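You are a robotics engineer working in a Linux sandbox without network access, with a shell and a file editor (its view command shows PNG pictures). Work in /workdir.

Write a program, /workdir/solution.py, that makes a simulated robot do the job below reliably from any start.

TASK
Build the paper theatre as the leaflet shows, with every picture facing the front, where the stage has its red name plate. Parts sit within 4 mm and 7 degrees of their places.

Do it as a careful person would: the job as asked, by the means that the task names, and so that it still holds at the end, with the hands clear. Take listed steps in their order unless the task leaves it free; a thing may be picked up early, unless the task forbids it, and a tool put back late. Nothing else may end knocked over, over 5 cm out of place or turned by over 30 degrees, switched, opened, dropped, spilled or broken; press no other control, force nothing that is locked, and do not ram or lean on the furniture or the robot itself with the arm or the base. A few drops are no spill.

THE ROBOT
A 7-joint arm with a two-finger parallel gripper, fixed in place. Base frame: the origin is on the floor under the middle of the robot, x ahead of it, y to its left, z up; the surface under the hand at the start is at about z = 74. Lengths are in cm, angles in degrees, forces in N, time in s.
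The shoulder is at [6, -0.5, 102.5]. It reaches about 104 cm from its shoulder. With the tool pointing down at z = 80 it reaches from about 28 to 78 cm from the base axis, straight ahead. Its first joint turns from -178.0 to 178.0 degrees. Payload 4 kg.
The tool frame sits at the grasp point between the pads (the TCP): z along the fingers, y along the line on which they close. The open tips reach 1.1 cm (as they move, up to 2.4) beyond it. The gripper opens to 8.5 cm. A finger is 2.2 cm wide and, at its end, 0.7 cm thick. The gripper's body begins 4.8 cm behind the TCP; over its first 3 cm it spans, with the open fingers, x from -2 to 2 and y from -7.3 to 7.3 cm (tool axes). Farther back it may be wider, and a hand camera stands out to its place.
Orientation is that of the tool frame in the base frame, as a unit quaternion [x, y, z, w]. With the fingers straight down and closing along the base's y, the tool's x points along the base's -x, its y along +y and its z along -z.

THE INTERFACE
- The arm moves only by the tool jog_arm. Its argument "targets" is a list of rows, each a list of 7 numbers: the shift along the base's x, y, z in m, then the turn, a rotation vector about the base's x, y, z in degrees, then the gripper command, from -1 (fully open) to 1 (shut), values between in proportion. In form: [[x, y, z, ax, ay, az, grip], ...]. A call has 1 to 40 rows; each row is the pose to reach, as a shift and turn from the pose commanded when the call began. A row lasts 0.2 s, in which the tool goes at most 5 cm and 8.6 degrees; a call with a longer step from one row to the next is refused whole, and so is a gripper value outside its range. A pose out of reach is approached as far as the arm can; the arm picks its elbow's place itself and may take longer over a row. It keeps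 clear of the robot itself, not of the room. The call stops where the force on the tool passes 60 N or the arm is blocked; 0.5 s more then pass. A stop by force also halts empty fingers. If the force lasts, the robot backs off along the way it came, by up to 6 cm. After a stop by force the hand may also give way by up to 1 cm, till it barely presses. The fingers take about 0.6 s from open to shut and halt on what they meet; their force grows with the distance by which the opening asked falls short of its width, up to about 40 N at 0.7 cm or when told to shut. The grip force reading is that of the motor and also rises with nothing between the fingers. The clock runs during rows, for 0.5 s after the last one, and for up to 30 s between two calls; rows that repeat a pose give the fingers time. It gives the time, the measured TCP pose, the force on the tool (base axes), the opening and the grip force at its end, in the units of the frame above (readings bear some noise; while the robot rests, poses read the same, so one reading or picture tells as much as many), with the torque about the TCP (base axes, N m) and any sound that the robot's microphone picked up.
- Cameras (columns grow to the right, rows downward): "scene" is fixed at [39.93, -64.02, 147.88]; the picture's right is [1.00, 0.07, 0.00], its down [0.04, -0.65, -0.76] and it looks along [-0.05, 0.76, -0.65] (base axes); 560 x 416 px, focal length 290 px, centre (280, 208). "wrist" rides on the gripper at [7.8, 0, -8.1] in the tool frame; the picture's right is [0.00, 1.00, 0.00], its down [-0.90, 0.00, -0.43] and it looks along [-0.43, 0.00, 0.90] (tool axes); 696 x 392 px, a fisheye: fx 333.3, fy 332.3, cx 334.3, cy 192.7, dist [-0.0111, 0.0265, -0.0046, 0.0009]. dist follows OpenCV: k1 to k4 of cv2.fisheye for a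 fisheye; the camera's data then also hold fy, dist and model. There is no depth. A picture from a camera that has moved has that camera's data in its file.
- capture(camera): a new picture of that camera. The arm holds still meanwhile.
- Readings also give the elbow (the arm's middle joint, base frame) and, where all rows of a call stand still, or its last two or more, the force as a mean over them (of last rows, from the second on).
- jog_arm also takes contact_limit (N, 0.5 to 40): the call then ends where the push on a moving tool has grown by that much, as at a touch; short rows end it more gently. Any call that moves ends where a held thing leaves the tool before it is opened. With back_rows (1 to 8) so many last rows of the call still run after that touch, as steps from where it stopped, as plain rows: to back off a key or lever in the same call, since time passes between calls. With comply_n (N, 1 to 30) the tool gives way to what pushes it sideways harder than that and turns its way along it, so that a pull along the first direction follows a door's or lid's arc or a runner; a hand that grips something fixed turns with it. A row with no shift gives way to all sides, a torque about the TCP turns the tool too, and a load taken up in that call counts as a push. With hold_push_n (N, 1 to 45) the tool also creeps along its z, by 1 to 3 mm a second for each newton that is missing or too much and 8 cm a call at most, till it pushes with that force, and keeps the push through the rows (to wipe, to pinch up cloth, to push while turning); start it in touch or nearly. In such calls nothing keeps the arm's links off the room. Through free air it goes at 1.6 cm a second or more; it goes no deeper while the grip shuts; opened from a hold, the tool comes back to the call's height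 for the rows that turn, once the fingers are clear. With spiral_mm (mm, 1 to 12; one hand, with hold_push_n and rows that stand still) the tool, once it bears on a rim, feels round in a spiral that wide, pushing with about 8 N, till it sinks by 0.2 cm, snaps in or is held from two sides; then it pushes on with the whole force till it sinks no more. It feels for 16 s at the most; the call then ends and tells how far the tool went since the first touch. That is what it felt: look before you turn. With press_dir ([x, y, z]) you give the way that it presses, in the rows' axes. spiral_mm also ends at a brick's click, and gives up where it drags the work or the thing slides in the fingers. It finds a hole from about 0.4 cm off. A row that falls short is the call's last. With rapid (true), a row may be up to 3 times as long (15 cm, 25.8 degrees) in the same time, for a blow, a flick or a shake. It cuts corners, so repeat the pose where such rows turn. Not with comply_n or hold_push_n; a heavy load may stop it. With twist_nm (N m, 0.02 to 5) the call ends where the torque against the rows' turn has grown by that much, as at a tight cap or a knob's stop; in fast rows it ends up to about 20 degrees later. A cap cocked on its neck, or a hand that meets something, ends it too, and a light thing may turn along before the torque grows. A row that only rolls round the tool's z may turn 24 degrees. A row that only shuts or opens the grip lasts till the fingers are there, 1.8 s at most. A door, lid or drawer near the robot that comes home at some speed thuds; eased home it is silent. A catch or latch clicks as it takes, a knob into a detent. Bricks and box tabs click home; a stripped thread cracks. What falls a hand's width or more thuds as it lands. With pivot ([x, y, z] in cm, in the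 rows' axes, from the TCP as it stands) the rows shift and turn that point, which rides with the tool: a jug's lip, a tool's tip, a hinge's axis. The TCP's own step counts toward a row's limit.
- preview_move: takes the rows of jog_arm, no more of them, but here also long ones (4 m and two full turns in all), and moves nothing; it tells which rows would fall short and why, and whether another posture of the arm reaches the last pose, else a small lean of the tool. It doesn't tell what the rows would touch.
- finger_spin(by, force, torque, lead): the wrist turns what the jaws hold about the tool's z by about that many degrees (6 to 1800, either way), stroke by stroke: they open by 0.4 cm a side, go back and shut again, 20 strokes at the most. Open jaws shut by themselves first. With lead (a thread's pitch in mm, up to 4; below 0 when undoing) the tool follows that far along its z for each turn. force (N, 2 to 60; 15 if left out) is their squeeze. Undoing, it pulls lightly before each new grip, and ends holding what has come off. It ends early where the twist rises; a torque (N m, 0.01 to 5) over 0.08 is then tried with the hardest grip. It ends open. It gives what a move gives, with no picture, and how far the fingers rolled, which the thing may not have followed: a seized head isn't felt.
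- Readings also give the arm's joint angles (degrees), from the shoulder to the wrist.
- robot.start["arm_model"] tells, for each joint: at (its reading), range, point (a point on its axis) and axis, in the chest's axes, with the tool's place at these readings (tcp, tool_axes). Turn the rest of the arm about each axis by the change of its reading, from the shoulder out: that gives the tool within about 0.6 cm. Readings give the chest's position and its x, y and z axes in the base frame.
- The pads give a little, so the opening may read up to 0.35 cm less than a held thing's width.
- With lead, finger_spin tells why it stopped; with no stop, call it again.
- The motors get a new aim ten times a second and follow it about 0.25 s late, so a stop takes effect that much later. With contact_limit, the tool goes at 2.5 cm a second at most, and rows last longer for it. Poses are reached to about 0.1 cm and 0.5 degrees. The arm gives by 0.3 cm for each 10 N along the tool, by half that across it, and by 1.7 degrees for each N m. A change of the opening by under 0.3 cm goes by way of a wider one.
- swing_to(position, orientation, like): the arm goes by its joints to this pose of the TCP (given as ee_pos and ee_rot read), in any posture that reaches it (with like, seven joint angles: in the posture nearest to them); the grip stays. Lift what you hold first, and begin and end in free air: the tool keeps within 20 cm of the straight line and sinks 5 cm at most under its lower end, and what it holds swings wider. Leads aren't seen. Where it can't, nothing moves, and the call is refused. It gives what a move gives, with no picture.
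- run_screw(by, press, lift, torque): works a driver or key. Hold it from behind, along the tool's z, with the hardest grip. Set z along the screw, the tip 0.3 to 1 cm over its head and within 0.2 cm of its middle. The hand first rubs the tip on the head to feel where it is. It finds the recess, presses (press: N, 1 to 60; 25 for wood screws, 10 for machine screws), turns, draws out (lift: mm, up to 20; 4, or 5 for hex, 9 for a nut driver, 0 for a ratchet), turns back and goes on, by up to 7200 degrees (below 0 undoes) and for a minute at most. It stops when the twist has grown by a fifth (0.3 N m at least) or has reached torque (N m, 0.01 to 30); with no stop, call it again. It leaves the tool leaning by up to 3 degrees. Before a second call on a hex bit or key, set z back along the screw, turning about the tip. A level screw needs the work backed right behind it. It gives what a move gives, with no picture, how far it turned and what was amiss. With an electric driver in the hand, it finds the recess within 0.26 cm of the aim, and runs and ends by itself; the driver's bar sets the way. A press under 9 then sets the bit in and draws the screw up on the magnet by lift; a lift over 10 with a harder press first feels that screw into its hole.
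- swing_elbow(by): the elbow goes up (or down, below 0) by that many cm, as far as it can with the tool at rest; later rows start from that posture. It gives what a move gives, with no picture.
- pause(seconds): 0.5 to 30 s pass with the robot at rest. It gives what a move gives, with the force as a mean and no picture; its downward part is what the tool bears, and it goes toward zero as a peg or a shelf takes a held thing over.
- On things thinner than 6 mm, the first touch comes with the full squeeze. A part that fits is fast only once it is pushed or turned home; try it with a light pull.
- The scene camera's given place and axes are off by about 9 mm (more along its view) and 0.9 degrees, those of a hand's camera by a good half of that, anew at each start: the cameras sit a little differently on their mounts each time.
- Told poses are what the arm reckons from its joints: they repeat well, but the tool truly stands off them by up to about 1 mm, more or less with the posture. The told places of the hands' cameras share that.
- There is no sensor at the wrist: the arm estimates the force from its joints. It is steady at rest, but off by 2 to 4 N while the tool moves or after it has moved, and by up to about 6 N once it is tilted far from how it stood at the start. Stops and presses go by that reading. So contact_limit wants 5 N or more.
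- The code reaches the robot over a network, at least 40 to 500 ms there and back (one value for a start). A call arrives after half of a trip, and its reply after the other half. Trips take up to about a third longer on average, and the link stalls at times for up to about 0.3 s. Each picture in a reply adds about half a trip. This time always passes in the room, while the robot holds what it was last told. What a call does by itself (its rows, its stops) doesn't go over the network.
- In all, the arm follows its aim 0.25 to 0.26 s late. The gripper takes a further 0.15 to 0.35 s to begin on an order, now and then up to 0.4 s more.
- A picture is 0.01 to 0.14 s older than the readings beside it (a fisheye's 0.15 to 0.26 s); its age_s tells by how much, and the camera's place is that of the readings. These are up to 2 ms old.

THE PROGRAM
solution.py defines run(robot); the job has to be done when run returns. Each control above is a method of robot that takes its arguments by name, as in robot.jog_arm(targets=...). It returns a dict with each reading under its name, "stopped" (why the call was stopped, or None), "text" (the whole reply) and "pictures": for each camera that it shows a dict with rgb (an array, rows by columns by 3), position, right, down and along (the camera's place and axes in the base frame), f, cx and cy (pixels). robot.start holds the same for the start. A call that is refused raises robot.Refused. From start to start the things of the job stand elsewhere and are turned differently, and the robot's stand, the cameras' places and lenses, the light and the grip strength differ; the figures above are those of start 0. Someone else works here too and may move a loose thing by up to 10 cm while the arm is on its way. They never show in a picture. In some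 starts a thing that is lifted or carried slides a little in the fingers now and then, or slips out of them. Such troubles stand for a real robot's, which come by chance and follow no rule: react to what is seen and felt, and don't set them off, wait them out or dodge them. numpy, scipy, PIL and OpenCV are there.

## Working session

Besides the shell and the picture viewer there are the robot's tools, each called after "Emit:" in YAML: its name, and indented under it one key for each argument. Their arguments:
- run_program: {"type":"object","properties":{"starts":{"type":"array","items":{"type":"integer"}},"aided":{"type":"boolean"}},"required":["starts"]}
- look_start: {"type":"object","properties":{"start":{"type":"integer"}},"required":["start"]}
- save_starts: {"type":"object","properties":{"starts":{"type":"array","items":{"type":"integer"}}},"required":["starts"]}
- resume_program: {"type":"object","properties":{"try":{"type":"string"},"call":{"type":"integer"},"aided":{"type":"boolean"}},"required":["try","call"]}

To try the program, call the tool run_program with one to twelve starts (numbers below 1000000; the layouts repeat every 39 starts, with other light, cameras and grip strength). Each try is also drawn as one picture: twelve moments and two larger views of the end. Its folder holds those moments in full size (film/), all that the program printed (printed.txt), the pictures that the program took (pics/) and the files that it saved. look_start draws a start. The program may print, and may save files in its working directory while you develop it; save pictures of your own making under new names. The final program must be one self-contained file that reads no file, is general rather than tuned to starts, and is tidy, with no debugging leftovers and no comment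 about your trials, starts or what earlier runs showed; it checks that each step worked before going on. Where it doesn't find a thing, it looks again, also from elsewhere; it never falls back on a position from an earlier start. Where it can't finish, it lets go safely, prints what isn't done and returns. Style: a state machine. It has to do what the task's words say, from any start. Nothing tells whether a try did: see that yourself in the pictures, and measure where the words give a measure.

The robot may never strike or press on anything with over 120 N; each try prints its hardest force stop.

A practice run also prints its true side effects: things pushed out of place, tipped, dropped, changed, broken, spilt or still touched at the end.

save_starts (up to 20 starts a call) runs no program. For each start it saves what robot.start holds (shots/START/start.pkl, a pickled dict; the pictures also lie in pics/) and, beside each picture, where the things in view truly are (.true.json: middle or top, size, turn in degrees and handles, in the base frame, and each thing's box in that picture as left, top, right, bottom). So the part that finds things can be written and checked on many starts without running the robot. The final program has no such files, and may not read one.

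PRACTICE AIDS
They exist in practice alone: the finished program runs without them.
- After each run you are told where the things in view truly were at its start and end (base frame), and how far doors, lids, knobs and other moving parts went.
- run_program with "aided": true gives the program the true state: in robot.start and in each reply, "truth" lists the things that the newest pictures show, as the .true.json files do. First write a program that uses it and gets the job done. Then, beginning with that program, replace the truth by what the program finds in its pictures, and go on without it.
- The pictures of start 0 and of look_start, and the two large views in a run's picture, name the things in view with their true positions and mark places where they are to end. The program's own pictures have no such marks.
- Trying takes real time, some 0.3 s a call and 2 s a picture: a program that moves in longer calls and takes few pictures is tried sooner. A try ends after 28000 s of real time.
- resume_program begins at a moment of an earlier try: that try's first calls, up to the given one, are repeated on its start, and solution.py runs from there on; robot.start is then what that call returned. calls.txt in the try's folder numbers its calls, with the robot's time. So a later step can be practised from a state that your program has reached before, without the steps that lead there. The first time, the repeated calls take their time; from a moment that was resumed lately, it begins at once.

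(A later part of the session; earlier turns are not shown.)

```bash
cd /workdir; cat src/c_vision.py src/d_arm.py
```

```text
# ------------------------------------------------------------------ seeing


def told_mount():
    """The wrist camera's nominal pose in the tool frame."""
    T = pose((7.78, 0, -8.1))
    T[:3, :3] = np.array([(0, 1, 0), (-0.90269, 0, -0.4303), (-0.4303, 0, 0.90269)]).T
    return T


def told_tool_axes(picture):
    """The tool's axes as the camera's data give them, which is finer than the readings do."""
    axes = np.array([picture["right"], picture["down"], picture["along"]], float).T
    return Rotation.from_matrix(axes @ told_mount()[:3, :3].T).as_matrix()


class View:
    """A picture of the wrist camera.  `mount` is shared by all views and gets calibrated."""

    def __init__(self, picture, tool, opening, mount):
        self.lens, self.tool, self.opening, self.mount = picture, tool, opening, mount
        rgb = picture["rgb"].astype(np.float32)
        self.rgb = rgb * (200 / max(np.percentile(rgb.max(2), 85), 30))
        pixels = self.rgb[::4, ::4].reshape(-1, 3)
        palest = pixels.min(1)
        self.white = pixels[palest >= np.percentile(palest, 92)].mean(0)
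        self.hand = [(block, tool @ block.place) for block in
                     (box(*ranges) for ranges in [PALM, *finger_blocks(opening)])]

    @property
    def camera(self):
        return self.tool @ self.mount

    def project(self, points, camera=None):
        p = at(inv(self.camera if camera is None else camera), points)
        radius = np.hypot(p[..., 0], p[..., 1]) + 1e-9
        angle = np.minimum(np.arctan2(radius, p[..., 2]), 1.5)
        bent = angle * np.polyval([*np.asarray(self.lens["dist"])[::-1], 1], angle ** 2) / radius
        return np.stack([self.lens["f"] * bent * p[..., 0] + self.lens["cx"],
                         self.lens["fy"] * bent * p[..., 1] + self.lens["cy"]], -1)

    def rays(self, uv):
        """The directions, in the base frame, in which these pixels look."""
        spot = (uv - (self.lens["cx"], self.lens["cy"])) / (self.lens["f"], self.lens["fy"])
        angles = np.linspace(0, 1.5, 300)
        bent = angles * np.polyval([*np.asarray(self.lens["dist"])[::-1], 1], angles ** 2)
        angle = np.interp(np.linalg.norm(spot, axis=-1, keepdims=True), bent, angles)
        return np.concatenate([unit(spot) * np.sin(angle), np.cos(angle)], -1) @ self.camera[:3, :3].T

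    def shows(self, points, solids=(), margin=0.08):
        """Which of these points are in the picture and hidden by neither the hand nor the solids.
        With None for the solids, the hand hides nothing either."""
        uv = self.project(points)
        rows, columns = self.rgb.shape[:2]
        seen = (uv > 4).all(1) & (uv < (columns - 5, rows - 5)).all(1)
        seen &= np.hypot(uv[:, 0] - self.lens["cx"], uv[:, 1] - self.lens["cy"]) < 1.04 * self.lens["f"]
        eye = self.camera[:3, 3]
        for group, gap in ((self.hand, 0.25), (solids, margin)) if solids is not None else ():
            for solid, T in group:
                if seen.any():
                    back = inv(T)
                    seen[seen] = ~solid.blocks(at(back, eye), at(back, points[seen]), gap)
        return seen

    def colours(self, points):
        return bilinear(self.rgb, self.project(points))


class Trace:
    """The model edges that one view shows, and how strong an edge the picture has beside each."""

    STEP = 0.5

    def __init__(self, view, edges, T, solids, reach):
        placed = shifted(T, edges)
        sight = unit(view.camera[:3, 3] - placed[:, 0])
        worse, better = np.sort((sight[:, None] * placed[:, 2:4]).sum(2)).T
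        keep = ((worse > 0.12) | (worse * better < 0)) & (np.abs((sight * placed[:, 1]).sum(1)) < 0.96)
        keep[keep] = view.shows(placed[keep, 0] + 0.12 * unit(placed[keep, 2] + placed[keep, 3]), solids)
        self.view, self.edges, placed = view, edges[keep], placed[keep]
        self.uv = view.project(placed[:, 0])
        along = unit(view.project(placed[:, 0] + 0.01 * placed[:, 1]) - self.uv)
        self.normal = along[:, ::-1] * (-1, 1)
        pad = 8
        offsets = np.arange(-round(reach / self.STEP) - pad, round(reach / self.STEP) + pad + 1) * self.STEP
        spots = self.uv[:, None] + offsets[:, None] * self.normal[:, None]
        profile = sum(bilinear(view.rgb, spots + k * along[:, None]) for k in (-1.5, -0.5, 0.5, 1.5)) / 4
        steps = np.linalg.norm(gaussian_filter1d(profile, 1.4, axis=1, order=1), axis=2)
        grooves = 3 * np.maximum(gaussian_filter1d(profile.mean(2), 3.0, axis=1, order=2), 0)
        self.strength = np.where(self.edges[:, 4, :1] > 0, grooves, steps)[:, pad:-pad]
        self.offsets = offsets[pad:-pad]

    def peaks(self):
        """For each sample: how far off the picture's edge lies (pixels), and how clear it is (0 to 1)."""
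        s = self.strength
        crest = (s[:, 1:-1] >= s[:, :-2]) & (s[:, 1:-1] > s[:, 2:])
        nearness = np.exp(-0.5 * (self.offsets[1:-1] / self.offsets[-1]) ** 2 * 2)
        best = (np.sqrt(s[:, 1:-1]) * crest * nearness).argmax(1)
        row = np.arange(len(s))
        a, b, c = s[row, best], s[row, best + 1], s[row, best + 2]
        offset = self.offsets[best + 1] + np.clip(0.5 * (a - c) / np.minimum(a - 2 * b + c, -1e-6), -1, 1) * self.STEP
        return offset, crest[row, best] * b ** 2 / (b ** 2 + 3.0 ** 2)

    def slide(self, T, camera=None):
        """How far each sample moves across its edge if the thing stood at T (pixels)."""
        return ((self.view.project(at(T, self.edges[:, 0]), camera) - self.uv) * self.normal).sum(1)


def nudged(T, change):
    return T @ pose(change[:3], change[3:])


def robust_step(jacobian, offset, clarity, spread, drift, scale):
    """The change that best explains the offsets.  `spread` is what is expected of each
    unknown beforehand (0 keeps it fixed) and `drift` how far it has gone already."""
    free = spread > 0
    J, prior = jacobian[:, free], 1 / spread[free] ** 2
    change = np.zeros(J.shape[1])
    for width in scale * np.array([2, 1.5, 1, 1, 1]):
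        weight = clarity / (1 + ((offset - J @ change) / width) ** 2) ** 2
        information = J.T @ (J * weight[:, None]) + np.diag(prior)
        change = np.linalg.solve(information, J.T @ (weight * offset) - prior * drift[free])
    full = np.zeros(len(spread))
    full[free] = change
    return full


class Fit:
    """A pose found in pictures.  `match` is the share of the `count` edge samples in view that agree
    with it, and `support` that share among those which tell its place along x, y and z."""

    def __init__(self, T, match=0.0, count=0, support=(0, 0, 0)):
        self.pose, self.match, self.count, self.support = T, match, count, support


FLAT = (1.0, 1.0, 0, 0, 0, 3.0)


def level_spread(T, rise=0.0, tilt=0.0):
    """Like FLAT, for a thing that lies on any of its faces and may be a little raised or tilted."""
    up = np.abs(T[2, :3]) > 0.75
    return np.concatenate([np.where(up, rise, 1.0), np.where(up, 3.0, tilt)])


def seek(edges, T, views, solids, shift, turn):
    """The pose, within this shift and turn on the table, at which most edges meet the picture's."""
    about = lambda x, y, yaw: pose(T[:3, 3] + (x, y, 0)) @ pose(turn=(0, 0, yaw)) @ pose(-T[:3, 3]) @ T
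    pixel = min(np.linalg.norm(view.camera[:3, 3] - T[:3, 3]) for view in views) / views[0].lens["f"]
    size = np.linalg.norm(edges[:, 0], axis=1).max()
    cell = max(1.5 * pixel, shift / 10)
    grid = np.stack(np.meshgrid(*(np.linspace(-span, span, 2 * int(np.ceil(span / step)) + 1) for span, step in
                                  ((shift, cell), (shift, cell), (turn, np.degrees(1.4 * cell / size))))), -1)
    grid = grid.reshape(-1, 3).astype(np.float32)
    total = np.zeros(len(grid), np.float32)
    for view in views:
        trace = Trace(view, edges[::1 + len(edges) // 900], T, solids, 1.3 * (shift + size * np.radians(turn)) / pixel)
        if not len(trace.uv):
            continue
        score = trace.strength / (trace.strength + 5.0)
        score = maximum_filter1d(score - uniform_filter1d(score, 21, axis=1), int(2 * cell / pixel) | 1, axis=1)
        slopes = np.array([trace.slide(about(*step)) / 0.05 for step in 0.05 * np.eye(3)], np.float32)
        index = np.clip(grid @ slopes / Trace.STEP + score.shape[1] / 2, 0, score.shape[1] - 1).astype(np.int32)
        total += score[np.arange(len(score)), index].sum(1)
    return about(*grid[total.argmax()])


def fit(edges, T, views, solids, spread=FLAT, reaches=(5, 3, 2)):
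    """Brings the model's edges onto the pictures', starting from the pose T.
    `solids` is a function that gives what may hide them while the thing stands at a pose."""
    spread, drift = np.array(spread, float), np.zeros(6)
    for reach in reaches:
        traces = [Trace(view, edges, T, solids(T), reach) for view in views]
        traces = [trace for trace in traces if len(trace.uv)]
        if sum(len(trace.uv) for trace in traces) < 8:
            return Fit(T)
        offset, clarity = np.concatenate([trace.peaks() for trace in traces], 1)
        jacobian = np.array([np.concatenate([trace.slide(nudged(T, step)) for trace in traces]) / 0.02
                             for step in 0.02 * np.eye(6)]).T
        change = robust_step(jacobian, offset, clarity, spread, drift, reach / 2.2)
        T, drift = nudged(T, change), drift + change
    agree = clarity * (np.abs(offset - jacobian @ change) < 1.0)
    leverage = jacobian[:, :3] ** 2
    return Fit(T, agree.mean(), len(agree), agree @ leverage / (leverage.sum(0) + 1e-9))


FINGER_GAP = line((1.1, 0, -0.6), (1.1, 0, 2.0), 0.05, (1, 0, 0), (1, 0, 0), groove=True)


def calibrate(mount, edges, T, views, solids):
    """Adjusts the camera's mount, in place, till all views agree on the thing's pose and on where
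    the shut fingers meet.  Each view may be a little off its told pose.  Gives the thing's pose."""
    alone = [max((fit(edges, seek(edges, pose((0, 0, z)) @ T, [view], [], 2.0, 3.0), [view], solids,
                      (1, 1, 1, 0.5, 0.5, 2), (7, 5, 3, 2)) for z in (-1.4, 0, 1.4)), key=lambda own: own.match)
             for view in views]
    traces = [Trace(view, edges, own.pose, solids(own.pose), 2) for view, own in zip(views, alone) if own.match > 0.45]
    if len(traces) < 5:
        return Fit(T)
    views = [trace.view for trace in traces]
    spread = np.array([*FLAT, 1.0, 1.0, 1.0, 0.6, 0.6, 0.6] + [0.06] * 6 * len(views))
    drift, steps = np.zeros(len(spread)), 0.02 * np.eye(6)
    for scale in (20, 8, 3, 1.5, 1, 0.9, 0.9):
        offset, clarity, jacobian = [], [], []
        for i, view in enumerate(views):
            own = Trace(view, edges, T, solids(T), 2.5) if scale <= 1 else traces[i]
            gap = [Trace(view, FINGER_GAP, view.tool, None, 4)] if scale <= 1 and view.opening < 0.1 else []
            for trace, place in zip([own] + gap, (T, view.tool)):
                now, (found, clear) = trace.slide(place), trace.peaks()
                rows = np.zeros((len(now), len(spread)))
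                rows[:, 6:12] = np.array([trace.slide(place, nudged(view.camera, step)) - now for step in steps]).T / 0.02
                if trace is own:
                    rows[:, :6] = np.array([trace.slide(nudged(T, step)) - now for step in steps]).T / 0.02
                    rows[:, 12 + 6 * i:18 + 6 * i] = rows[:, 6:12]
                offset, clarity, jacobian = offset + [found - now], clarity + [clear], jacobian + [rows]
        offset, clarity, jacobian = map(np.concatenate, (offset, clarity, jacobian))
        change = robust_step(jacobian, offset, clarity, spread, drift, scale)
        T, drift = nudged(T, change[:6]), drift + change
        mount[:] = nudged(mount, change[6:12])
        for view, slip in zip(views, change[12:].reshape(-1, 6)):
            view.tool = nudged(view.camera, slip) @ inv(mount)
    agree = clarity * (np.abs(offset - jacobian @ change) < 1.0)
    return Fit(T, agree.mean(), len(agree))


def woodiness(colours):
    """High on the yellow wood of stage and boards, low on the table.  Colours are relative to white."""
    yellow = np.log(colours[..., :2].mean(-1) / colours[..., 2])
    return np.clip((yellow - 0.06) / 0.3, 0, 1) * np.clip(colours[..., 0] / 0.25 - 0.6, 0, 1)


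def beam_look(colours):
    """High on things that are darker than what lies on both sides of them, the more so if narrow and reddish."""
    red, green, blue = np.moveaxis(np.log(colours), -1, 0)
    strokes = [cv2.line(np.zeros((49, 49), np.uint8), 24 - end, 24 + end, 1)
               for end in np.round([24 * heading(angle) for angle in range(0, 180, 12)]).astype(int)]
    near = cv2.morphologyEx(green, cv2.MORPH_CLOSE, cv2.getStructuringElement(cv2.MORPH_ELLIPSE, (13, 13)))
    far = np.max([cv2.morphologyEx(green, cv2.MORPH_CLOSE, stroke) for stroke in strokes], axis=0)
    dark = np.clip((near - green) / 0.6, 0, 1) + np.clip((far - green) / 0.6, 0, 1) * np.clip((far + 0.6) / 0.3, 0, 1)
    return dark / 2 * np.clip(0.35 + (red - green - 0.4 * (green - blue)) / 0.15, 0.2, 1)


class Plan:
    """A feature of the views' colours, laid flat on a level plane, for coarse searches."""

    SCALE = 2.5
    LOW, HIGH = np.array([-15.0, -75.0]), np.array([110.0, 95.0])

    def __init__(self, views, z, feature, solids=()):
        x, y = np.meshgrid(*(np.arange(low, high, 1 / self.SCALE) for low, high in zip(self.LOW, self.HIGH)))
        points = np.stack([x, y, np.full(x.shape, z)], -1)
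        total, weights = np.zeros(x.shape, np.float32), np.zeros(x.shape, np.float32)
        for view in views:
            colours = bilinear(cv2.GaussianBlur(view.rgb, (0, 0), 0.8), view.project(points)) / view.white + 0.02
            coarse = points[::2, ::2]
            seen = view.shows(coarse.reshape(-1, 3), solids).reshape(coarse.shape[:2])
            weight = seen * unit(view.camera[:3, 3] - coarse)[..., 2] ** 6
            weight = cv2.resize(weight.astype(np.float32), x.shape[::-1], interpolation=cv2.INTER_NEAREST)
            total += weight * feature(colours)
            weights += weight
        self.seen = (weights > 0.02).astype(np.float32)
        self.value = self.seen * total / (weights + 1e-9)

    def rectangles(self, size, band, count):
        """Places (score, x, y, yaw) where the feature steps down across all of a rectangle's outline."""
        reach = int((np.hypot(*size) / 2 + band) * self.SCALE) + 1
        x, y = np.meshgrid(*[np.arange(-reach, reach + 1) / self.SCALE] * 2)

        def mean(image, kernel):
            return cv2.filter2D(image, -1, kernel / kernel.sum(), borderType=cv2.BORDER_CONSTANT)

        best, best_yaw = np.zeros_like(self.value), np.zeros_like(self.value)
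        for yaw in np.arange(0, 180, 4.0):
            c, s = np.cos(np.radians(yaw)), np.sin(np.radians(yaw))
            gap = np.maximum(np.abs(c * x + s * y) - size[0] / 2, np.abs(c * y - s * x) - size[1] / 2)
            inner, outer = (np.clip((band / 2 - np.abs(gap + side * band / 2)) * self.SCALE + 0.5, 0, 1)
                            .astype(np.float32) for side in (1, -1))
            share = [np.maximum(mean(self.seen, kernel), 1e-3) for kernel in (inner, outer)]
            score = mean(self.value, inner) / share[0] - mean(self.value, outer) / share[1]
            score *= np.clip(share[0] * 2 - 0.8, 0, 1) * np.clip(share[1] * 3 - 0.6, 0, 1)
            best_yaw[score > best] = yaw
            best = np.maximum(best, score)
        found = []
        while len(found) < count and best.max() > 0.05:
            row, column = np.unravel_index(best.argmax(), best.shape)
            found.append((best[row, column], *(self.LOW + np.array([column, row]) / self.SCALE), best_yaw[row, column]))
            centre, radius = (int(column), int(row)), int(min(4.0, size[1] + 0.3) * self.SCALE)
            stretch = radius if size[1] > 4 else int(size[0] / 3 * self.SCALE)
            cv2.ellipse(best, centre, (stretch, radius), float(best_yaw[row, column]), 0, 360, 0, -1)
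        return found


# ------------------------------------------------------------------ the arm

DOWN = pose(turn=(0, 180, 0))
SHOULDER = np.array([5.96, -0.54, 102.48])
WRIST_BACK = 30.95
UPPER_ARM, FOREARM = 42.07, 31.44
REACH = 72.9


def tool_pose(place, yaw, lean=(0, 0)):
    """The tool pointing down, turned by yaw, with its tip then swung toward the level vector `lean`."""
    return pose(place, (lean[1], -lean[0], 0)) @ pose(turn=(0, 0, yaw)) @ DOWN


def lean_and_yaw(T):
    level = T[:2, 2]
    lean = unit(level) * np.degrees(np.arctan2(np.linalg.norm(level), -T[2, 2]))
    return lean, yaw_of(pose(turn=(-lean[1], lean[0], 0)) @ T @ DOWN)


def raised(T, height):
    return pose((0, 0, height)) @ T


def wrist_of(T):
    """The wrist's place as seen from the shoulder."""
    return T[:3, 3] - WRIST_BACK * T[:3, 2] - SHOULDER


def bearing(T):
    x, y, _ = wrist_of(T)
    return float(np.degrees(np.arctan2(y, x)))


def joints_for(T):
    """The joint angles that reach this pose with the elbow up."""
    wrist = wrist_of(T)
    span = min(np.linalg.norm(wrist), UPPER_ARM + FOREARM - 1e-3)
    corner = lambda a, b, opposite: np.degrees(np.arccos(np.clip((a * a + b * b - opposite ** 2) / (2 * a * b), -1, 1)))
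    shoulder = np.degrees(np.arctan2(np.hypot(*wrist[:2]), wrist[2])) - corner(UPPER_ARM, span, FOREARM)
    elbow = 180 - corner(UPPER_ARM, FOREARM, span)
    R = (inv(pose(turn=(0, 0, bearing(T))) @ pose(turn=(0, shoulder + elbow, 0))) @ T)[:3, :3]
    twist, bend, roll = np.degrees([np.arctan2(R[1, 2], R[0, 2]), np.arccos(np.clip(R[2, 2], -1, 1)),
                                    np.arctan2(R[2, 1], -R[2, 0])])
    return [float(angle) for angle in (bearing(T), shoulder, 0, elbow, -twist, bend, wrap(180 - roll))]


def strain(T):
    """How awkward this pose is for the arm; infinite where it is out of reach."""
    _, _, _, elbow, twist, bend, roll = joints_for(T)
    total = 0.0
    for value, easy, limit in ((np.linalg.norm(wrist_of(T)), 69.5, REACH), (elbow, 125, 140), (bend, 100, 113),
                               (-bend, -35, -14), (abs(twist), 60, 110), (abs(roll), 145, 169)):
        if value > limit:
            return np.inf
        total += 2 * (max(value - easy, 0) / (limit - easy)) ** 2
    return total


def within_reach(T, spare=0.0):
    """This pose with the tool leant outward as far as the arm needs it to be."""
    outward = unit(T[:2, 3] - SHOULDER[:2])
    for _ in range(60):
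        if np.linalg.norm(wrist_of(T)) <= REACH + 0.2 - spare and joints_for(T)[5] <= 114 - 5 * spare:
            break
        T = pose(T[:3, 3], (0.75 * outward[1], -0.75 * outward[0], 0)) @ pose(-T[:3, 3]) @ T
    return T


def plumb_line(T, height):
    """Poses from this one straight up to a height of the TCP."""
    rise = height - T[2, 3]
    parts = np.linspace(0, rise, int(rise / 4.4) + 2)[1:] if rise > 0 else []
    return [within_reach(raised(T, part), min(part / 15, 0.7)) for part in parts]


def turned_like(T, place):
    """The tool pointing down at a place, with the yaw that it has at T or the nearest that the last joint allows."""
    level = tool_pose(place, lean_and_yaw(T)[1])
    roll = joints_for(T)[6] + wrap(joints_for(level)[6] - joints_for(T)[6])
    return level @ pose(turn=(0, 0, roll - np.clip(roll, -160, 160)))


class Blocked(Exception):
    """The arm met something, or fell short of its goal."""


class Slipped(Exception):
    """The held thing has left the fingers."""


class Arm:
    """Moves the tool between poses and keeps the last readings."""

    DEAD_BAND = 0.45

    def __init__(self, robot):
        self.robot, self.reading = robot, robot.start
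        self.grip = -1.0
        self.least_width = 0.0
        self.mount = told_mount()

    @property
    def pose(self):
        T = pose(self.reading["ee_pos"])
        T[:3, :3] = Rotation.from_quat(self.reading["ee_rot"]).as_matrix()
        return T

    @property
    def width(self):
        return self.reading["width"]

    def take(self, reading):
        """Keeps a reply, and checks that what was held is still there."""
        self.reading = reading
        if self.least_width and self.width < self.least_width:
            self.least_width = 0.0
            raise Slipped()

    def look(self):
        picture = self.robot.capture(camera="wrist")["pictures"]["wrist"]
        tool = self.pose
        tool[:3, :3] = told_tool_axes(picture)
        return View(picture, tool, self.width, self.mount)

    def path(self, goals, step, turn_step):
        """Poses on the way through the goals, rolling the way round that the last joint allows."""
        poses, here = [], self.pose
        for goal in goals:
            (lean, yaw), (new_lean, new_yaw) = lean_and_yaw(here), lean_and_yaw(goal)
            turn = wrap(new_yaw - yaw)
            if abs(turn) > 12 or np.linalg.norm(goal[:3, 3] - here[:3, 3]) > 8:
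                roll = joints_for(goal)[6] - joints_for(here)[6] + wrap(bearing(goal) - bearing(here))
                turn = roll + wrap(turn - roll)
            shift, sway = goal[:3, 3] - here[:3, 3], new_lean - lean
            swept = np.hypot(turn, np.linalg.norm(sway)) * (1 + np.linalg.norm([lean, new_lean], axis=1).max() / 250)
            count = int(np.ceil(max(np.linalg.norm(shift) / step, swept / turn_step, 1e-3)))
            poses += [tool_pose(here[:3, 3] + share * shift, yaw + share * turn, lean + share * sway)
                      for share in np.arange(1, count + 1) / count]
            here = goal
        return poses

    def jog(self, poses, **options):
        """Runs through these poses and tells whether nothing stopped the tool."""
        origin = self.pose
        for first in range(0, len(poses), 40):
            part = poses[first:first + 40]
            rows = [[*((T[:3, 3] - origin[:3, 3]) / 100).tolist(), *turn_of(T @ inv(origin)).tolist(), self.grip] for T in part]
            self.take(self.robot.jog_arm(targets=rows, **options))
            origin = part[-1]
            if self.reading["stopped"]:
                return False
            if np.linalg.norm(self.pose[:3, 3] - origin[:3, 3]) > 1.5:
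                raise Blocked()
        return True

    def move(self, *goals, step=4.5):
        """Goes through the goals in free air, and comes to rest."""
        poses = self.path(goals, step, 8.0)
        if not self.jog(poses + poses[-1:] * 2):
            raise Blocked()

    def feel(self, *goals, limit=10.0, step=0.5):
        """Goes slowly through the goals, and tells whether it got there without a touch."""
        poses = self.path(goals, step, 4.0)
        return self.jog(poses + poses[-1:], contact_limit=limit)

    def followable(self, goal, point):
        """The goal without a turn too small for the joints to follow, but with this point of the tool in its place."""
        if np.linalg.norm(turn_of(goal @ inv(self.pose))) < self.DEAD_BAND:
            return pose(at(goal, point) - at(self.pose, point)) @ self.pose
        return goal

    def set_fingers(self, *openings):
        """Brings the fingers to these openings, one after the other."""
        rows = [[0.0] * 6 + [float(1 - 2 * min(opening / FULL_OPENING, 1))] for opening in openings]
        self.grip = rows[-1][6]
        self.take(self.robot.jog_arm(targets=rows))

    def swing(self, T):
        """Goes to a pose in free air, into the posture with the elbow up."""
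        self.take(self.robot.swing_to(position=T[:3, 3].tolist(), like=joints_for(T),
                                      orientation=Rotation.from_matrix(T[:3, :3]).as_quat().tolist()))

    def lift_elbow(self):
        if abs(self.reading["joint angles"][2]) > 30:
            self.take(self.robot.swing_elbow(by=15.0))
```

```bash
cd /workdir; cat src/e_find.py src/e_stray.py
```

```text
# ------------------------------------------------------------------ finding things


def nearest(views, place, count):
    """The views that look most steeply and closely at a place."""
    place = np.array(place, float)[None]
    seeing = [view for view in views if view.shows(place)[0]]
    return sorted(seeing, key=lambda view: np.linalg.norm((view.camera[:3, 3] - place[0]) * (1, 1, 0.5)))[:count]


def refit(world, thing, views, shift=0.0, focus=(0, 0, 0)):
    """Where the stage or a board stands, if that is within about `shift` of where it is thought to be.
    The pose is level, and truest at the point `focus` of the thing."""
    edges, solids, T = world.edges(thing), world.hiders(thing), raised(thing.pose, TABLE_Z - thing.pose[2, 3])
    if shift:
        T = seek(edges, T, views, solids(T), shift, 4 * shift)
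    found = fit(edges, T, views, solids, (1, 1, 0.1, 0.1, 0.1, 3), (6, 4, 3, 2))
    level = flat(0, 0, 0, yaw_of(found.pose))
    found.pose = pose(at(found.pose, focus) - at(level, focus)) @ level
    return found


def convincing(found, least=0.5):
    return found.count > 30 and found.match > least and min(found.support[:2]) > 0.7 * least


def refit_beam(world, beam, views):
    """Where a loose beam lies, if that is near where it is thought to be.  Its slot can pass for its end,
    so places farther along it are tried as well."""
    solids, T = world.hiders(beam), beam.pose
    askew = np.abs(T[2, :3]).max() < np.cos(np.radians(1.0))
    guesses = [(T, 0.5)] + [(T @ pose((x, 0, 0)), 1.2) for x in ((0,) if posture(T) == "on end" else (0, -2.4, 2.4))]
    fits = [fit(beam.edges, start, views, solids, level_spread(T, 0.1 + 0.2 * askew, 2.0 * askew), (6, 4, 3, 2))
            for start in (T, *(seek(beam.edges, guess, views, solids(guess), shift, 7.0) for guess, shift in guesses))]
    merits = []
    for found in fits:
        brown = brownness(world, beam, found.pose, views)
        merits.append(found.match + 0.3 * min(found.support[:2]) + brown)
        found.match *= np.clip(brown / 0.6, 0.5, 1)
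    return fits[np.argmax(merits)]


def first_good(fits, good):
    """The first of these fits that is good, or else the best; a later one has to be clearly better."""
    best = Fit(None)
    for found in fits:
        if found.match > best.match + 0.04:
            best = found
        if best.match > good:
            break
    return best


def refit_seated(world, thing, views):
    """Where a part sits on the stage, given the play that it has there."""
    T, edges = thing.pose, thing.edges
    if thing in world.beams:
        edges = np.concatenate([edges, thing.slot])
        starts, spread = [T @ pose((x, 0, 0)) for x in (0, -0.4, 0.4, -0.8, 0.8)], (0.5, 0.2, 0.1, 0.2, 0.2, 0.5)
    elif thing is world.crest:
        starts, spread = [T @ pose((0, y, 0)) for y in (0, -0.4, 0.4)], (0.2, 0.3, 0.05, 0.5, 0.1, 0.5)
    else:
        starts, spread = [T @ pose(turn=(lean, 0, 0)) for lean in (0, -2, 2)], (0.1, 0.02, 0.05, 2.0, 0.1, 0.1)
    return first_good((fit(edges, start, views, world.hiders(thing), spread, (4, 3, 2)) for start in starts), 0.8)


def follow_beams(world, view):
    """Corrects where the seated beams are.  They sway together on the cards, so a hidden one follows the other."""
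    seated = [beam for beam in world.beams if beam.carrier is world.stage]
    fits = {beam: refit_seated(world, beam, [view]) for beam in seated}
    seen = {beam: found.pose for beam, found in fits.items() if convincing(found, 0.6)}
    if seen:
        sway = np.mean([(inv(beam.pose) @ T)[0, 3] for beam, T in seen.items()])
        for beam in seated:
            beam.put(seen.get(beam, beam.pose @ pose((sway, 0, 0))), world.stage)


def refit_held(world, thing, view):
    """Where a held beam, or a card held by its rims, is: it may have shifted and turned between the pads.
    A beam's distance is seen too poorly for small changes to be believed."""
    beam, pads = thing in world.beams, pose((0, 0, tip_reach(view.opening)))
    if beam:
        edges, across = np.concatenate([thing.edges, thing.slot]), np.abs(thing.local[1, :3]) > 0.7
        spread, reaches = np.concatenate([np.where(across, 0.03, 0.6), np.where(across, 4.0, 0.1)]), (6, 4, 3, 2)
    else:
        edges, spread, reaches = thing.outline, (0.4, 0.15, 0.4, 4.0, 4.0, 4.0), (12, 8, 5, 3, 2)
    starts = [view.tool @ pads @ pose(turn=(0, swing, 0)) @ inv(pads) @ thing.local @ pose(turn=(0, turn, 0))
              for swing in (0, -12, 12) for turn in ((0,) if beam else (0, -6, 6))]
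    best = first_good((fit(edges, start, [view], world.hiders(thing), spread, reaches) for start in starts), 0.45 if beam else 0.75)
    best.match = min(best.match, best.support[0] + 0.2)
    if beam and best.match and displacement(thing, best.pose, starts[0]) < 0.45:
        best.pose = starts[0]
    return best


def find_slab(world, thing, views, calibrated=True):
    """Searches the views for the stage or a board."""
    size = thing.solids[0].high - thing.solids[0].low
    edges, solids = world.edges(thing), world.hiders(thing)
    others = [other for other in (world.stage, *world.boards.values()) if other is not thing and other.pose is not None]
    best = Fit(None)
    for _, x, y, yaw in Plan(views, TABLE_Z + size[2], woodiness).rectangles(size[:2], 1.6, 7):
        chosen = nearest(views, (x, y, TABLE_Z), 3 if calibrated else 1)
        if not chosen or any(np.hypot(*(other.pose[:2, 3] - (x, y))) < 14 for other in others):
            continue
        for turn in range(0, 360, 90):
            T = flat(x, y, TABLE_Z, yaw + turn)
            T = seek(edges, T, chosen, solids(T), 2.4, 6.0)
            found = fit(edges, T, chosen, solids, level_spread(T, 0 if calibrated else 1.0), (4, 3, 2))
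            if found.count > 100 and found.match > best.match:
                best = found
                best.pose[2, 3] = TABLE_Z
    return best


def cut_contrast(beam, T, views, solids):
    """How much darker than the wood beside them the places of a beam's notches and slot look."""
    values = []
    for view in views:
        cuts = shifted(T, beam.grooves)
        facing = (unit(view.camera[:3, 3] - cuts[:, 0]) * cuts[:, 2]).sum(1) > 0.35
        points = cuts[facing, 0] + 0.1 * cuts[facing, 2]
        points = cuts[facing, 0][view.shows(points, solids)]
        if len(points):
            row = np.log(view.colours(points[:, None] + np.arange(-0.7, 0.71, 0.1)[:, None] * T[:3, 0]) + 6)
            beside = np.median(row[:, [0, 1, -2, -1]], axis=1, keepdims=True)
            values.append(np.abs(row[:, 5:10] - beside).mean(2).max(1) - 0.25)
    return np.concatenate(values).sum() / (sum(map(len, values)) + 8) if values else 0.0


def brownness(world, beam, T, views):
    """The share of a beam's length that looks like its dark, reddish wood."""
    points, others = at(T, [(x, 0, 0) for x in np.arange(-6.5, 6.6, 0.5)]), world.solids(but=[beam])
    colours = [view.colours(points[seen]) / view.white for view in views if (seen := view.shows(points, others)).any()]
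    if not colours:
        return 0.0
    red, green, blue = np.log(np.concatenate(colours) + 0.02).T
    return float(np.mean((green < -0.45) & (red - green > 0.08) & (red - green > 0.55 * (green - blue))))


def turned_right(world, beam, found, views):
    """Turns a beam's pose the way that its cuts show.  The match drops if it does not look like a beam."""
    solids = world.hiders(beam)
    ways = [found.pose @ pose(turn=turn) for turn in ((0, 0, 0), (180, 0, 0), (0, 180, 0), (0, 0, 180))]
    contrasts = [cut_contrast(beam, T, views, solids(T)) for T in ways]
    found.pose = ways[int(np.argmax(contrasts))]
    signs = (np.diff(np.sort(contrasts))[-1] / 0.06, found.support[0] / 0.45,
             brownness(world, beam, found.pose, views) / 0.6)
    found.match *= np.prod(np.clip(signs, 0.5, 1))
    return found


def fit_beam(world, beam, x, y, yaw, views, shift):
    """The pose of a beam near this place, upright or on its side, on the table, a board or its rim."""
    solids, best, merit = world.hiders(beam), Fit(None), 0
    ends = at(flat(x, y, 0, yaw), [(reach, 0, 0) for reach in np.linspace(-7, 7, 8)])
    on_board = np.any([(np.abs(at(inv(board.pose), ends)[:, :2]) < np.array(BOARD_SIZE[:2]) / 2 + 0.3).all(1)
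                       for board in world.boards.values()], axis=0)
    shares = (0, 0.5, 1) if on_board.any() and not on_board.all() else (float(on_board[0]),)
    for (roll, height), share in product(((0, BEAM_SIZE[2]), (90, BEAM_SIZE[1])), shares):
        tilted = share == 0.5
        T = flat(x, y, TABLE_Z + share * BOARD_SIZE[2] + height / 2, yaw) @ pose(turn=(roll, 0, 0))
        T = seek(beam.edges, T, views, solids(T), shift, 6 * shift)
        found = fit(beam.edges, T, views, solids, level_spread(T, 0.3 * tilted, 4.0 * tilted), (5, 4, 3, 2))
        if found.count > 30 and found.match - 0.06 * tilted > merit:
            best, merit = found, found.match - 0.06 * tilted
    return turned_right(world, beam, best, views) if merit else best


def overlap(world, beam, T):
    """The share of a beam's length that would be in the way of other things at this pose."""
    axis = at(T, [(x, 0, 0) for x in np.linspace(-7, 7, 29)])
    return np.mean(np.min([solid.distance(at(inv(P), axis)) for solid, P in world.solids(but=[beam])], axis=0) < 0.25)


def find_beam(world, beam, views):
    """Searches the views for a beam that is not the other one."""
    plan = Plan(views, TABLE_Z + 1.8, beam_look, world.solids(but=[beam, *world.boards.values()]))
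    best = Fit(None)
    for _, x, y, yaw in plan.rectangles((BEAM_SIZE[0], 1.7), 1.0, 12):
        chosen = nearest(views, (x, y, TABLE_Z + 1), 4)
        if chosen and overlap(world, beam, flat(x, y, TABLE_Z + 1.7, yaw)) < 0.4:
            found = fit_beam(world, beam, x, y, yaw, chosen, 1.5)
            if found.match > best.match and overlap(world, beam, found.pose) < 0.15:
                best = found
    return best


def find_leaflet(world, views):
    """Searches behind the stage for the leaflet's rows of pictures."""
    sheet = world.leaflet.solids[0].place
    spots = at(sheet, [[(x + side * (half + 0.9), 0, z) for side in (-1, 1)] + [(x + side * half / 2, 0, z) for side in (-1, 1)]
                       for x, z, half in LEAFLET_PICTURES]).astype(np.float32)
    greys = [np.log(cv2.GaussianBlur(view.rgb.mean(2), (0, 0), 3) + 10) for view in views]
    heading = np.degrees(np.arctan2(*(world.stage.pose[1::-1, 3] - SHOULDER[1::-1])))
    best, score = flat(*world.stage.pose[:3, 3], heading - 90) @ pose((0, 26, 0)), 0
    for across, along, turn, step in ((27, 18, 48, 1.5), (2, 2, 4, 0.4)):
        shifts = np.stack(np.meshgrid(np.arange(-across, across + 0.1, step), np.arange(-along, along + 0.1, step), [0]), -1)
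        shifts = at(best, shifts.reshape(-1, 3)).astype(np.float32)
        yaws, score = yaw_of(best) + np.arange(-turn, turn + 0.1, 2.5 * step), 0
        for yaw in yaws:
            points = shifts[:, None, None] + at(flat(0, 0, 0, yaw), spots)
            contrast = np.zeros(points.shape[:2])
            for view, grey in zip(views, greys):
                values = bilinear(grey, view.project(points))
                seen = view.shows(points[:, :, 2:].mean(2).reshape(-1, 3), None).reshape(contrast.shape)
                contrast += seen * np.clip(values[..., :2].min(2) - values[..., 2:].max(2), -0.05, 0.2)
            totals = contrast.sum(1)
            if totals.max() > score:
                best, score = flat(*shifts[totals.argmax()], yaw), totals.max()
    return Fit(best, score / (0.2 * len(LEAFLET_PICTURES)))


# ------------------------------------------------------------------ finding a part that has fallen, in any pose


class EdgeMap:
    """How near each pixel of a view is to an edge, and the plane in which that edge is seen."""

    def __init__(self, view):
        smooth = cv2.GaussianBlur(np.sqrt(view.rgb) * 14, (0, 0), 0.9)
        across, down = (cv2.Sobel(smooth, -1, *order) for order in ((1, 0), (0, 1)))
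        edges = cv2.Canny(np.int16(8 * across), np.int16(8 * down), 8 * 9, 8 * 16, L2gradient=True)
        xx, xy, yy = (cv2.GaussianBlur(part.sum(2), (0, 0), 1.2) for part in (across ** 2, across * down, down ** 2))
        slope = np.arctan2(2 * xy, xx - yy) / 2
        uv = np.stack(np.meshgrid(*map(np.arange, edges.shape[::-1])), -1).astype(float)
        self.view, self.rays = view, view.rays(uv)
        self.planes = unit(np.cross(self.rays, view.rays(uv + np.stack([-np.sin(slope), np.cos(slope)], -1))))
        self.pixels = np.argwhere(edges)
        self.nearness = np.exp(-0.5 * (cv2.distanceTransform(255 - edges, cv2.DIST_L2, 3) / 0.9) ** 2)
        self.nearness[[0, -1]] = self.nearness[:, [0, -1]] = 0

    def sample(self, points):
        uv = np.clip(self.view.project(points), 0, np.array(self.nearness.shape[::-1]) - 1)
        column, row = np.moveaxis(np.round(uv).astype(int), -1, 0)
        return bilinear(self.nearness, uv), self.planes[row, column]


def triangulate(own, others, centre, radius):
    """For the edge pixels of one view, the places where the other views agree, and the edges' directions there."""
    eye, (rows, columns) = own.view.camera[:3, 3], own.pixels[::2].T
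    rays, planes = own.rays[rows, columns], own.planes[rows, columns]
    heights = np.arange(TABLE_Z - 0.3, TABLE_Z + 18, 0.1)
    points = eye + rays[:, None] * ((heights - eye[2]) / np.minimum(rays[:, 2:], -0.05))[..., None]
    near = (np.linalg.norm(points[..., :2] - centre, axis=-1) < radius).any(1)
    points, rays, planes = points[near], rays[near], planes[near]
    axes = np.stack([rays, np.cross(planes, rays)], 1)
    weights, normals = [], []
    for other in others:
        nearness, normal = other.sample(points)
        normal = normal @ axes.transpose(0, 2, 1)
        weights.append(nearness)
        normals.append(normal[..., 0] + 1j * normal[..., 1])
    weights, normals = np.array(weights), np.array(normals)
    across = np.exp(0.5j * np.angle((weights * normals ** 2).sum(0)))
    votes = (weights * np.exp(-0.5 * ((normals / across).imag / 0.15) ** 2)).sum(0)
    row, best = np.arange(len(points)), gaussian_filter1d(votes, 1.0, axis=1).argmax(1)
    along = 1j * across[row, best]
    directions = along.real[:, None] * axes[:, 0] + along.imag[:, None] * axes[:, 1]
    agreed = votes[row, best] > 1.0 + 0.2 * len(others)
    return points[row, best][agreed], directions[agreed]


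def stray_edges(world, views, centre, radius):
    """Places and directions of the edges round a place that belong to no known thing, with their weights."""
    maps = [EdgeMap(view) for view in views]
    found = [triangulate(own, [other for other in maps if other is not own], centre, radius) for own in maps]
    points, directions = map(np.concatenate, zip(*found))
    witnesses = sum(np.isfinite(cKDTree(own).query(points, distance_upper_bound=0.25)[0]) for own, _ in found)
    keep = (witnesses >= 3) & (np.linalg.norm(points[:, :2] - centre, axis=1) < radius)
    for solid, T in world.solids(but=world.slabs):
        keep[keep] = solid.distance(at(inv(T), points[keep])) > 0.3
    known = np.concatenate([shifted(slab.pose, slab.edges) for slab in world.slabs]
                           + [shifted(carrier.pose, slot.groove) for slot, carrier, _ in world.slots()])
    places = np.concatenate([known[:, 0] + step * known[:, 1] for step in (-0.2, 0, 0.2)])
    gaps, index = cKDTree(places).query(points)
    keep &= (gaps > 0.35) | (np.abs((directions * known[index % len(known), 1]).sum(1)) < 0.8)
    points, directions = points[keep], directions[keep]
    return points, directions, 1 / cKDTree(points).query_ball_point(points, 0.4, return_length=True)


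def stray_planes(points, directions, weights, size, count):
    """Frames, with z upward, of the planes that hold most of these edges within a part's size; and which they hold."""
    rng, tree = np.random.default_rng(0), cKDTree(points)
    seeds = rng.choice(len(points), 1500, p=weights / weights.sum())
    partners = [rng.choice(near) for near in tree.query_ball_point(points[seeds], size)]
    normals = unit(np.cross(directions[seeds], points[partners] - points[seeds]))
    normals[::8] = (0, 0, 1)
    holds = lambda origin, normal: ((np.abs((points - origin) @ normal) < 0.22) & (np.abs(directions @ normal) < 0.4)
                                    & (np.linalg.norm(points - origin, axis=1) < size) & normal.any())
    members, left = np.array([holds(*plane) for plane in zip(points[seeds], normals)]), weights.copy()
    for _ in range(count):
        best = (members @ left).argmax()
        held = members[best]
        left[held] *= 0.3
        if held.sum() > 8:
            origin = np.average(points[held], 0, weights[held])
            axes = np.linalg.svd((points[held] - origin) * np.sqrt(weights[held, None]), full_matrices=False)[2]
            normal = axes[2] * np.copysign(1, axes[2, 2])
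            frame = pose(origin)
            frame[:3, :3] = np.array([axes[0], np.cross(normal, axes[0]), normal]).T
            yield frame, holds(origin, normal)


def lay_outline(thing, face, frame, points, directions, weights):
    """The pose with this face of a thing in a plane, at which its outline covers most of the edges there."""
    outline = shifted(inv(face), thing.outline)
    outline = outline[(np.abs(outline[:, 0, 2]) < 0.01) & (np.abs(outline[:, 1, 2]) < 0.5)]
    model, tangents = (outline[:, :2, :2] @ (1, 1j)).T
    places, headings = at(inv(frame), points)[:, :2] @ (1, 1j), directions @ frame[:3, :2] @ (1, 1j)
    size, cell = np.abs(model - model.mean()).max(), 0.2
    reach = np.abs(places).max() + np.abs(model).max() + 1
    cells, best = int(2 * reach / cell), (0, None)
    for angle in np.linspace(0, 360, int(14 * size) + 20, endpoint=False):
        turn = np.exp(1j * np.radians(angle))
        i, j = np.nonzero(np.abs((headings[:, None] / (turn * tangents)).imag) < 0.35)
        origins = (places[i] - turn * model[j] + reach * (1 + 1j)) / cell
        votes = np.bincount(origins.imag.astype(int) * cells + origins.real.astype(int), weights[i], cells ** 2)
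        _, most, _, spot = cv2.minMaxLoc(cv2.GaussianBlur(votes.reshape(cells, cells).astype(np.float32), (5, 5), 1.0))
        if most > best[0]:
            best = most, frame @ flat(*((np.array(spot) + 0.5) * cell - reach), 0, angle) @ inv(face)
    return best[1]


def turned_to_show(world, card, found, views):
    """Turns a card with two like halves so that its picture, and not its plain back, is where the views show it."""
    spots, solids, sign = at(found.pose, card.spots), world.hiders(card), 0
    for view in views:
        side = unit(view.camera[:3, 3] - spots.mean(0)) @ -found.pose[:3, 1]
        seen = view.shows(spots, solids(found.pose))
        if seen.sum() > 10:
            colours = np.log(view.colours(spots[seen]) / view.white + 0.05)
            hues = colours - colours.mean(1, keepdims=True)
            variety = np.linalg.norm(hues - np.median(hues, 0), axis=1).mean()
            sign += side ** 3 * seen.sum() * (min(variety, 0.08) - 0.045)
    if card.symmetric and sign < 0:
        found.pose = found.pose @ pose(turn=(0, 0, 180))
    return found


FREE = (1.0, 1.0, 1.0, 8.0, 8.0, 8.0)


def find_stray(world, thing, views, centre, radius=22.0):
    """Searches views from all round a place for a part in any pose."""
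    points, directions, weights = stray_edges(world, views, centre, radius)
    solid, solids, best, merit = thing.solids[0], world.hiders(thing), Fit(None), 0
    if len(points) < 20:
        return best
    for frame, held in stray_planes(points, directions, weights, np.linalg.norm(solid.high - solid.low), 12):
        for face in thing.faces if held.any() else ():
            T = lay_outline(thing, face, frame, points[held], directions[held], weights[held])
            found = fit(thing.outline, T, views, solids, FREE, (4, 3, 2, 2))
            explained = weights @ (np.abs(solid.distance(at(inv(found.pose @ solid.place), points))) < 0.2)
            if found.count > 40 and found.match * np.sqrt(explained) > merit:
                best, merit = found, found.match * np.sqrt(explained)
    if not merit:
        return best
    if thing in world.beams:
        return turned_right(world, thing, best, views)
    return turned_to_show(world, thing, levelled(world, thing, best, views), views)


LEVELS = TABLE_Z + CARD_THICKNESS / 2 + np.array([0, BOARD_SIZE[2], BOARD_SIZE[2] + HOLDER_HEIGHT, STAGE_SIZE[2]])


def levelled(world, card, found, views):
    """The fit with the card exactly level, if it seems to lie flat on the table, a board, holders or the stage."""
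    T, centre = found.pose, card.spots.mean(0)
    heights = at(T, card.spots)[:, 2]
    level = LEVELS[np.abs(LEVELS - heights.mean()).argmin()]
    if np.ptp(heights) > 0.55 or abs(heights.mean() - level) > 0.4:
        return found
    T = pose(turn=np.degrees(np.cross(T[:3, 1], (0, 0, np.sign(T[2, 1]))))) @ T
    T[:3, 3] += (*at(found.pose, centre)[:2], level) - at(T, centre)
    lying = fit(card.outline, T, views, world.hiders(card), level_spread(T), (4, 3, 2))
    return lying if lying.match > found.match - 0.12 else found


def refit_stray(world, card, views, spread=FREE):
    """Where a loose card is, if that is near where it is thought to be."""
    solids, T = world.hiders(card), card.pose
    fits = [fit(card.outline, start, views, solids, spread, (5, 3, 2, 2))
            for start in (T, seek(card.outline, T, views, solids(T), 1.0, 8.0))]
    return levelled(world, card, max(fits, key=lambda found: found.match), views)


def find_again(world, thing, views, centre):
    """Searches views from all round a place for a thing, beginning where it is thought to be."""
    if thing in world.slabs:
        found = refit(world, thing, views, 2.5)
        return found if convincing(found) else find_slab(world, thing, views)
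    if thing.pose is not None:
        found = (refit_beam if thing in world.beams else refit_stray)(world, thing, views)
        if convincing(found, 0.65):
            return (turned_right if thing in world.beams else turned_to_show)(world, thing, found, views)
    thing.put(None)
    found = find_beam(world, thing, views) if thing in world.beams else Fit(None)
    if found.match < 0.65:
        found = max(found, find_stray(world, thing, views, centre), key=lambda found: found.match)
    return found


def at_home(world, part, T, home):
    """Whether a part at the pose T sits right at its place.  A beam may still sway along its length."""
    offset, corners = inv(home) @ T, part.solids[0].corners
    moves = at(offset, corners) - corners
    play = (0.75, 0.35) if part in world.beams else (0.35, 0.3)
    return (np.abs(moves.mean(0)[:2]) < play).all() and np.abs(moves[:, 2]).max() < 0.35 and np.linalg.norm(turn_of(offset)) < 6


def settle(world, part, T):
    """Notes where a part has been found: in its seat, in its holder, or loose."""
    beam = part in world.beams
    homes = ([(world.stage, beam_seat(side)) for side in (-1, 1)] if beam else
             [(world.stage, part.seat), (part.board, part.rack)])
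    for carrier, local in homes:
        if at_home(world, part, T, carrier.pose @ local):
            return part.put(T if beam else carrier.pose @ local, carrier)
    part.put(T, None if beam else world.table)
```

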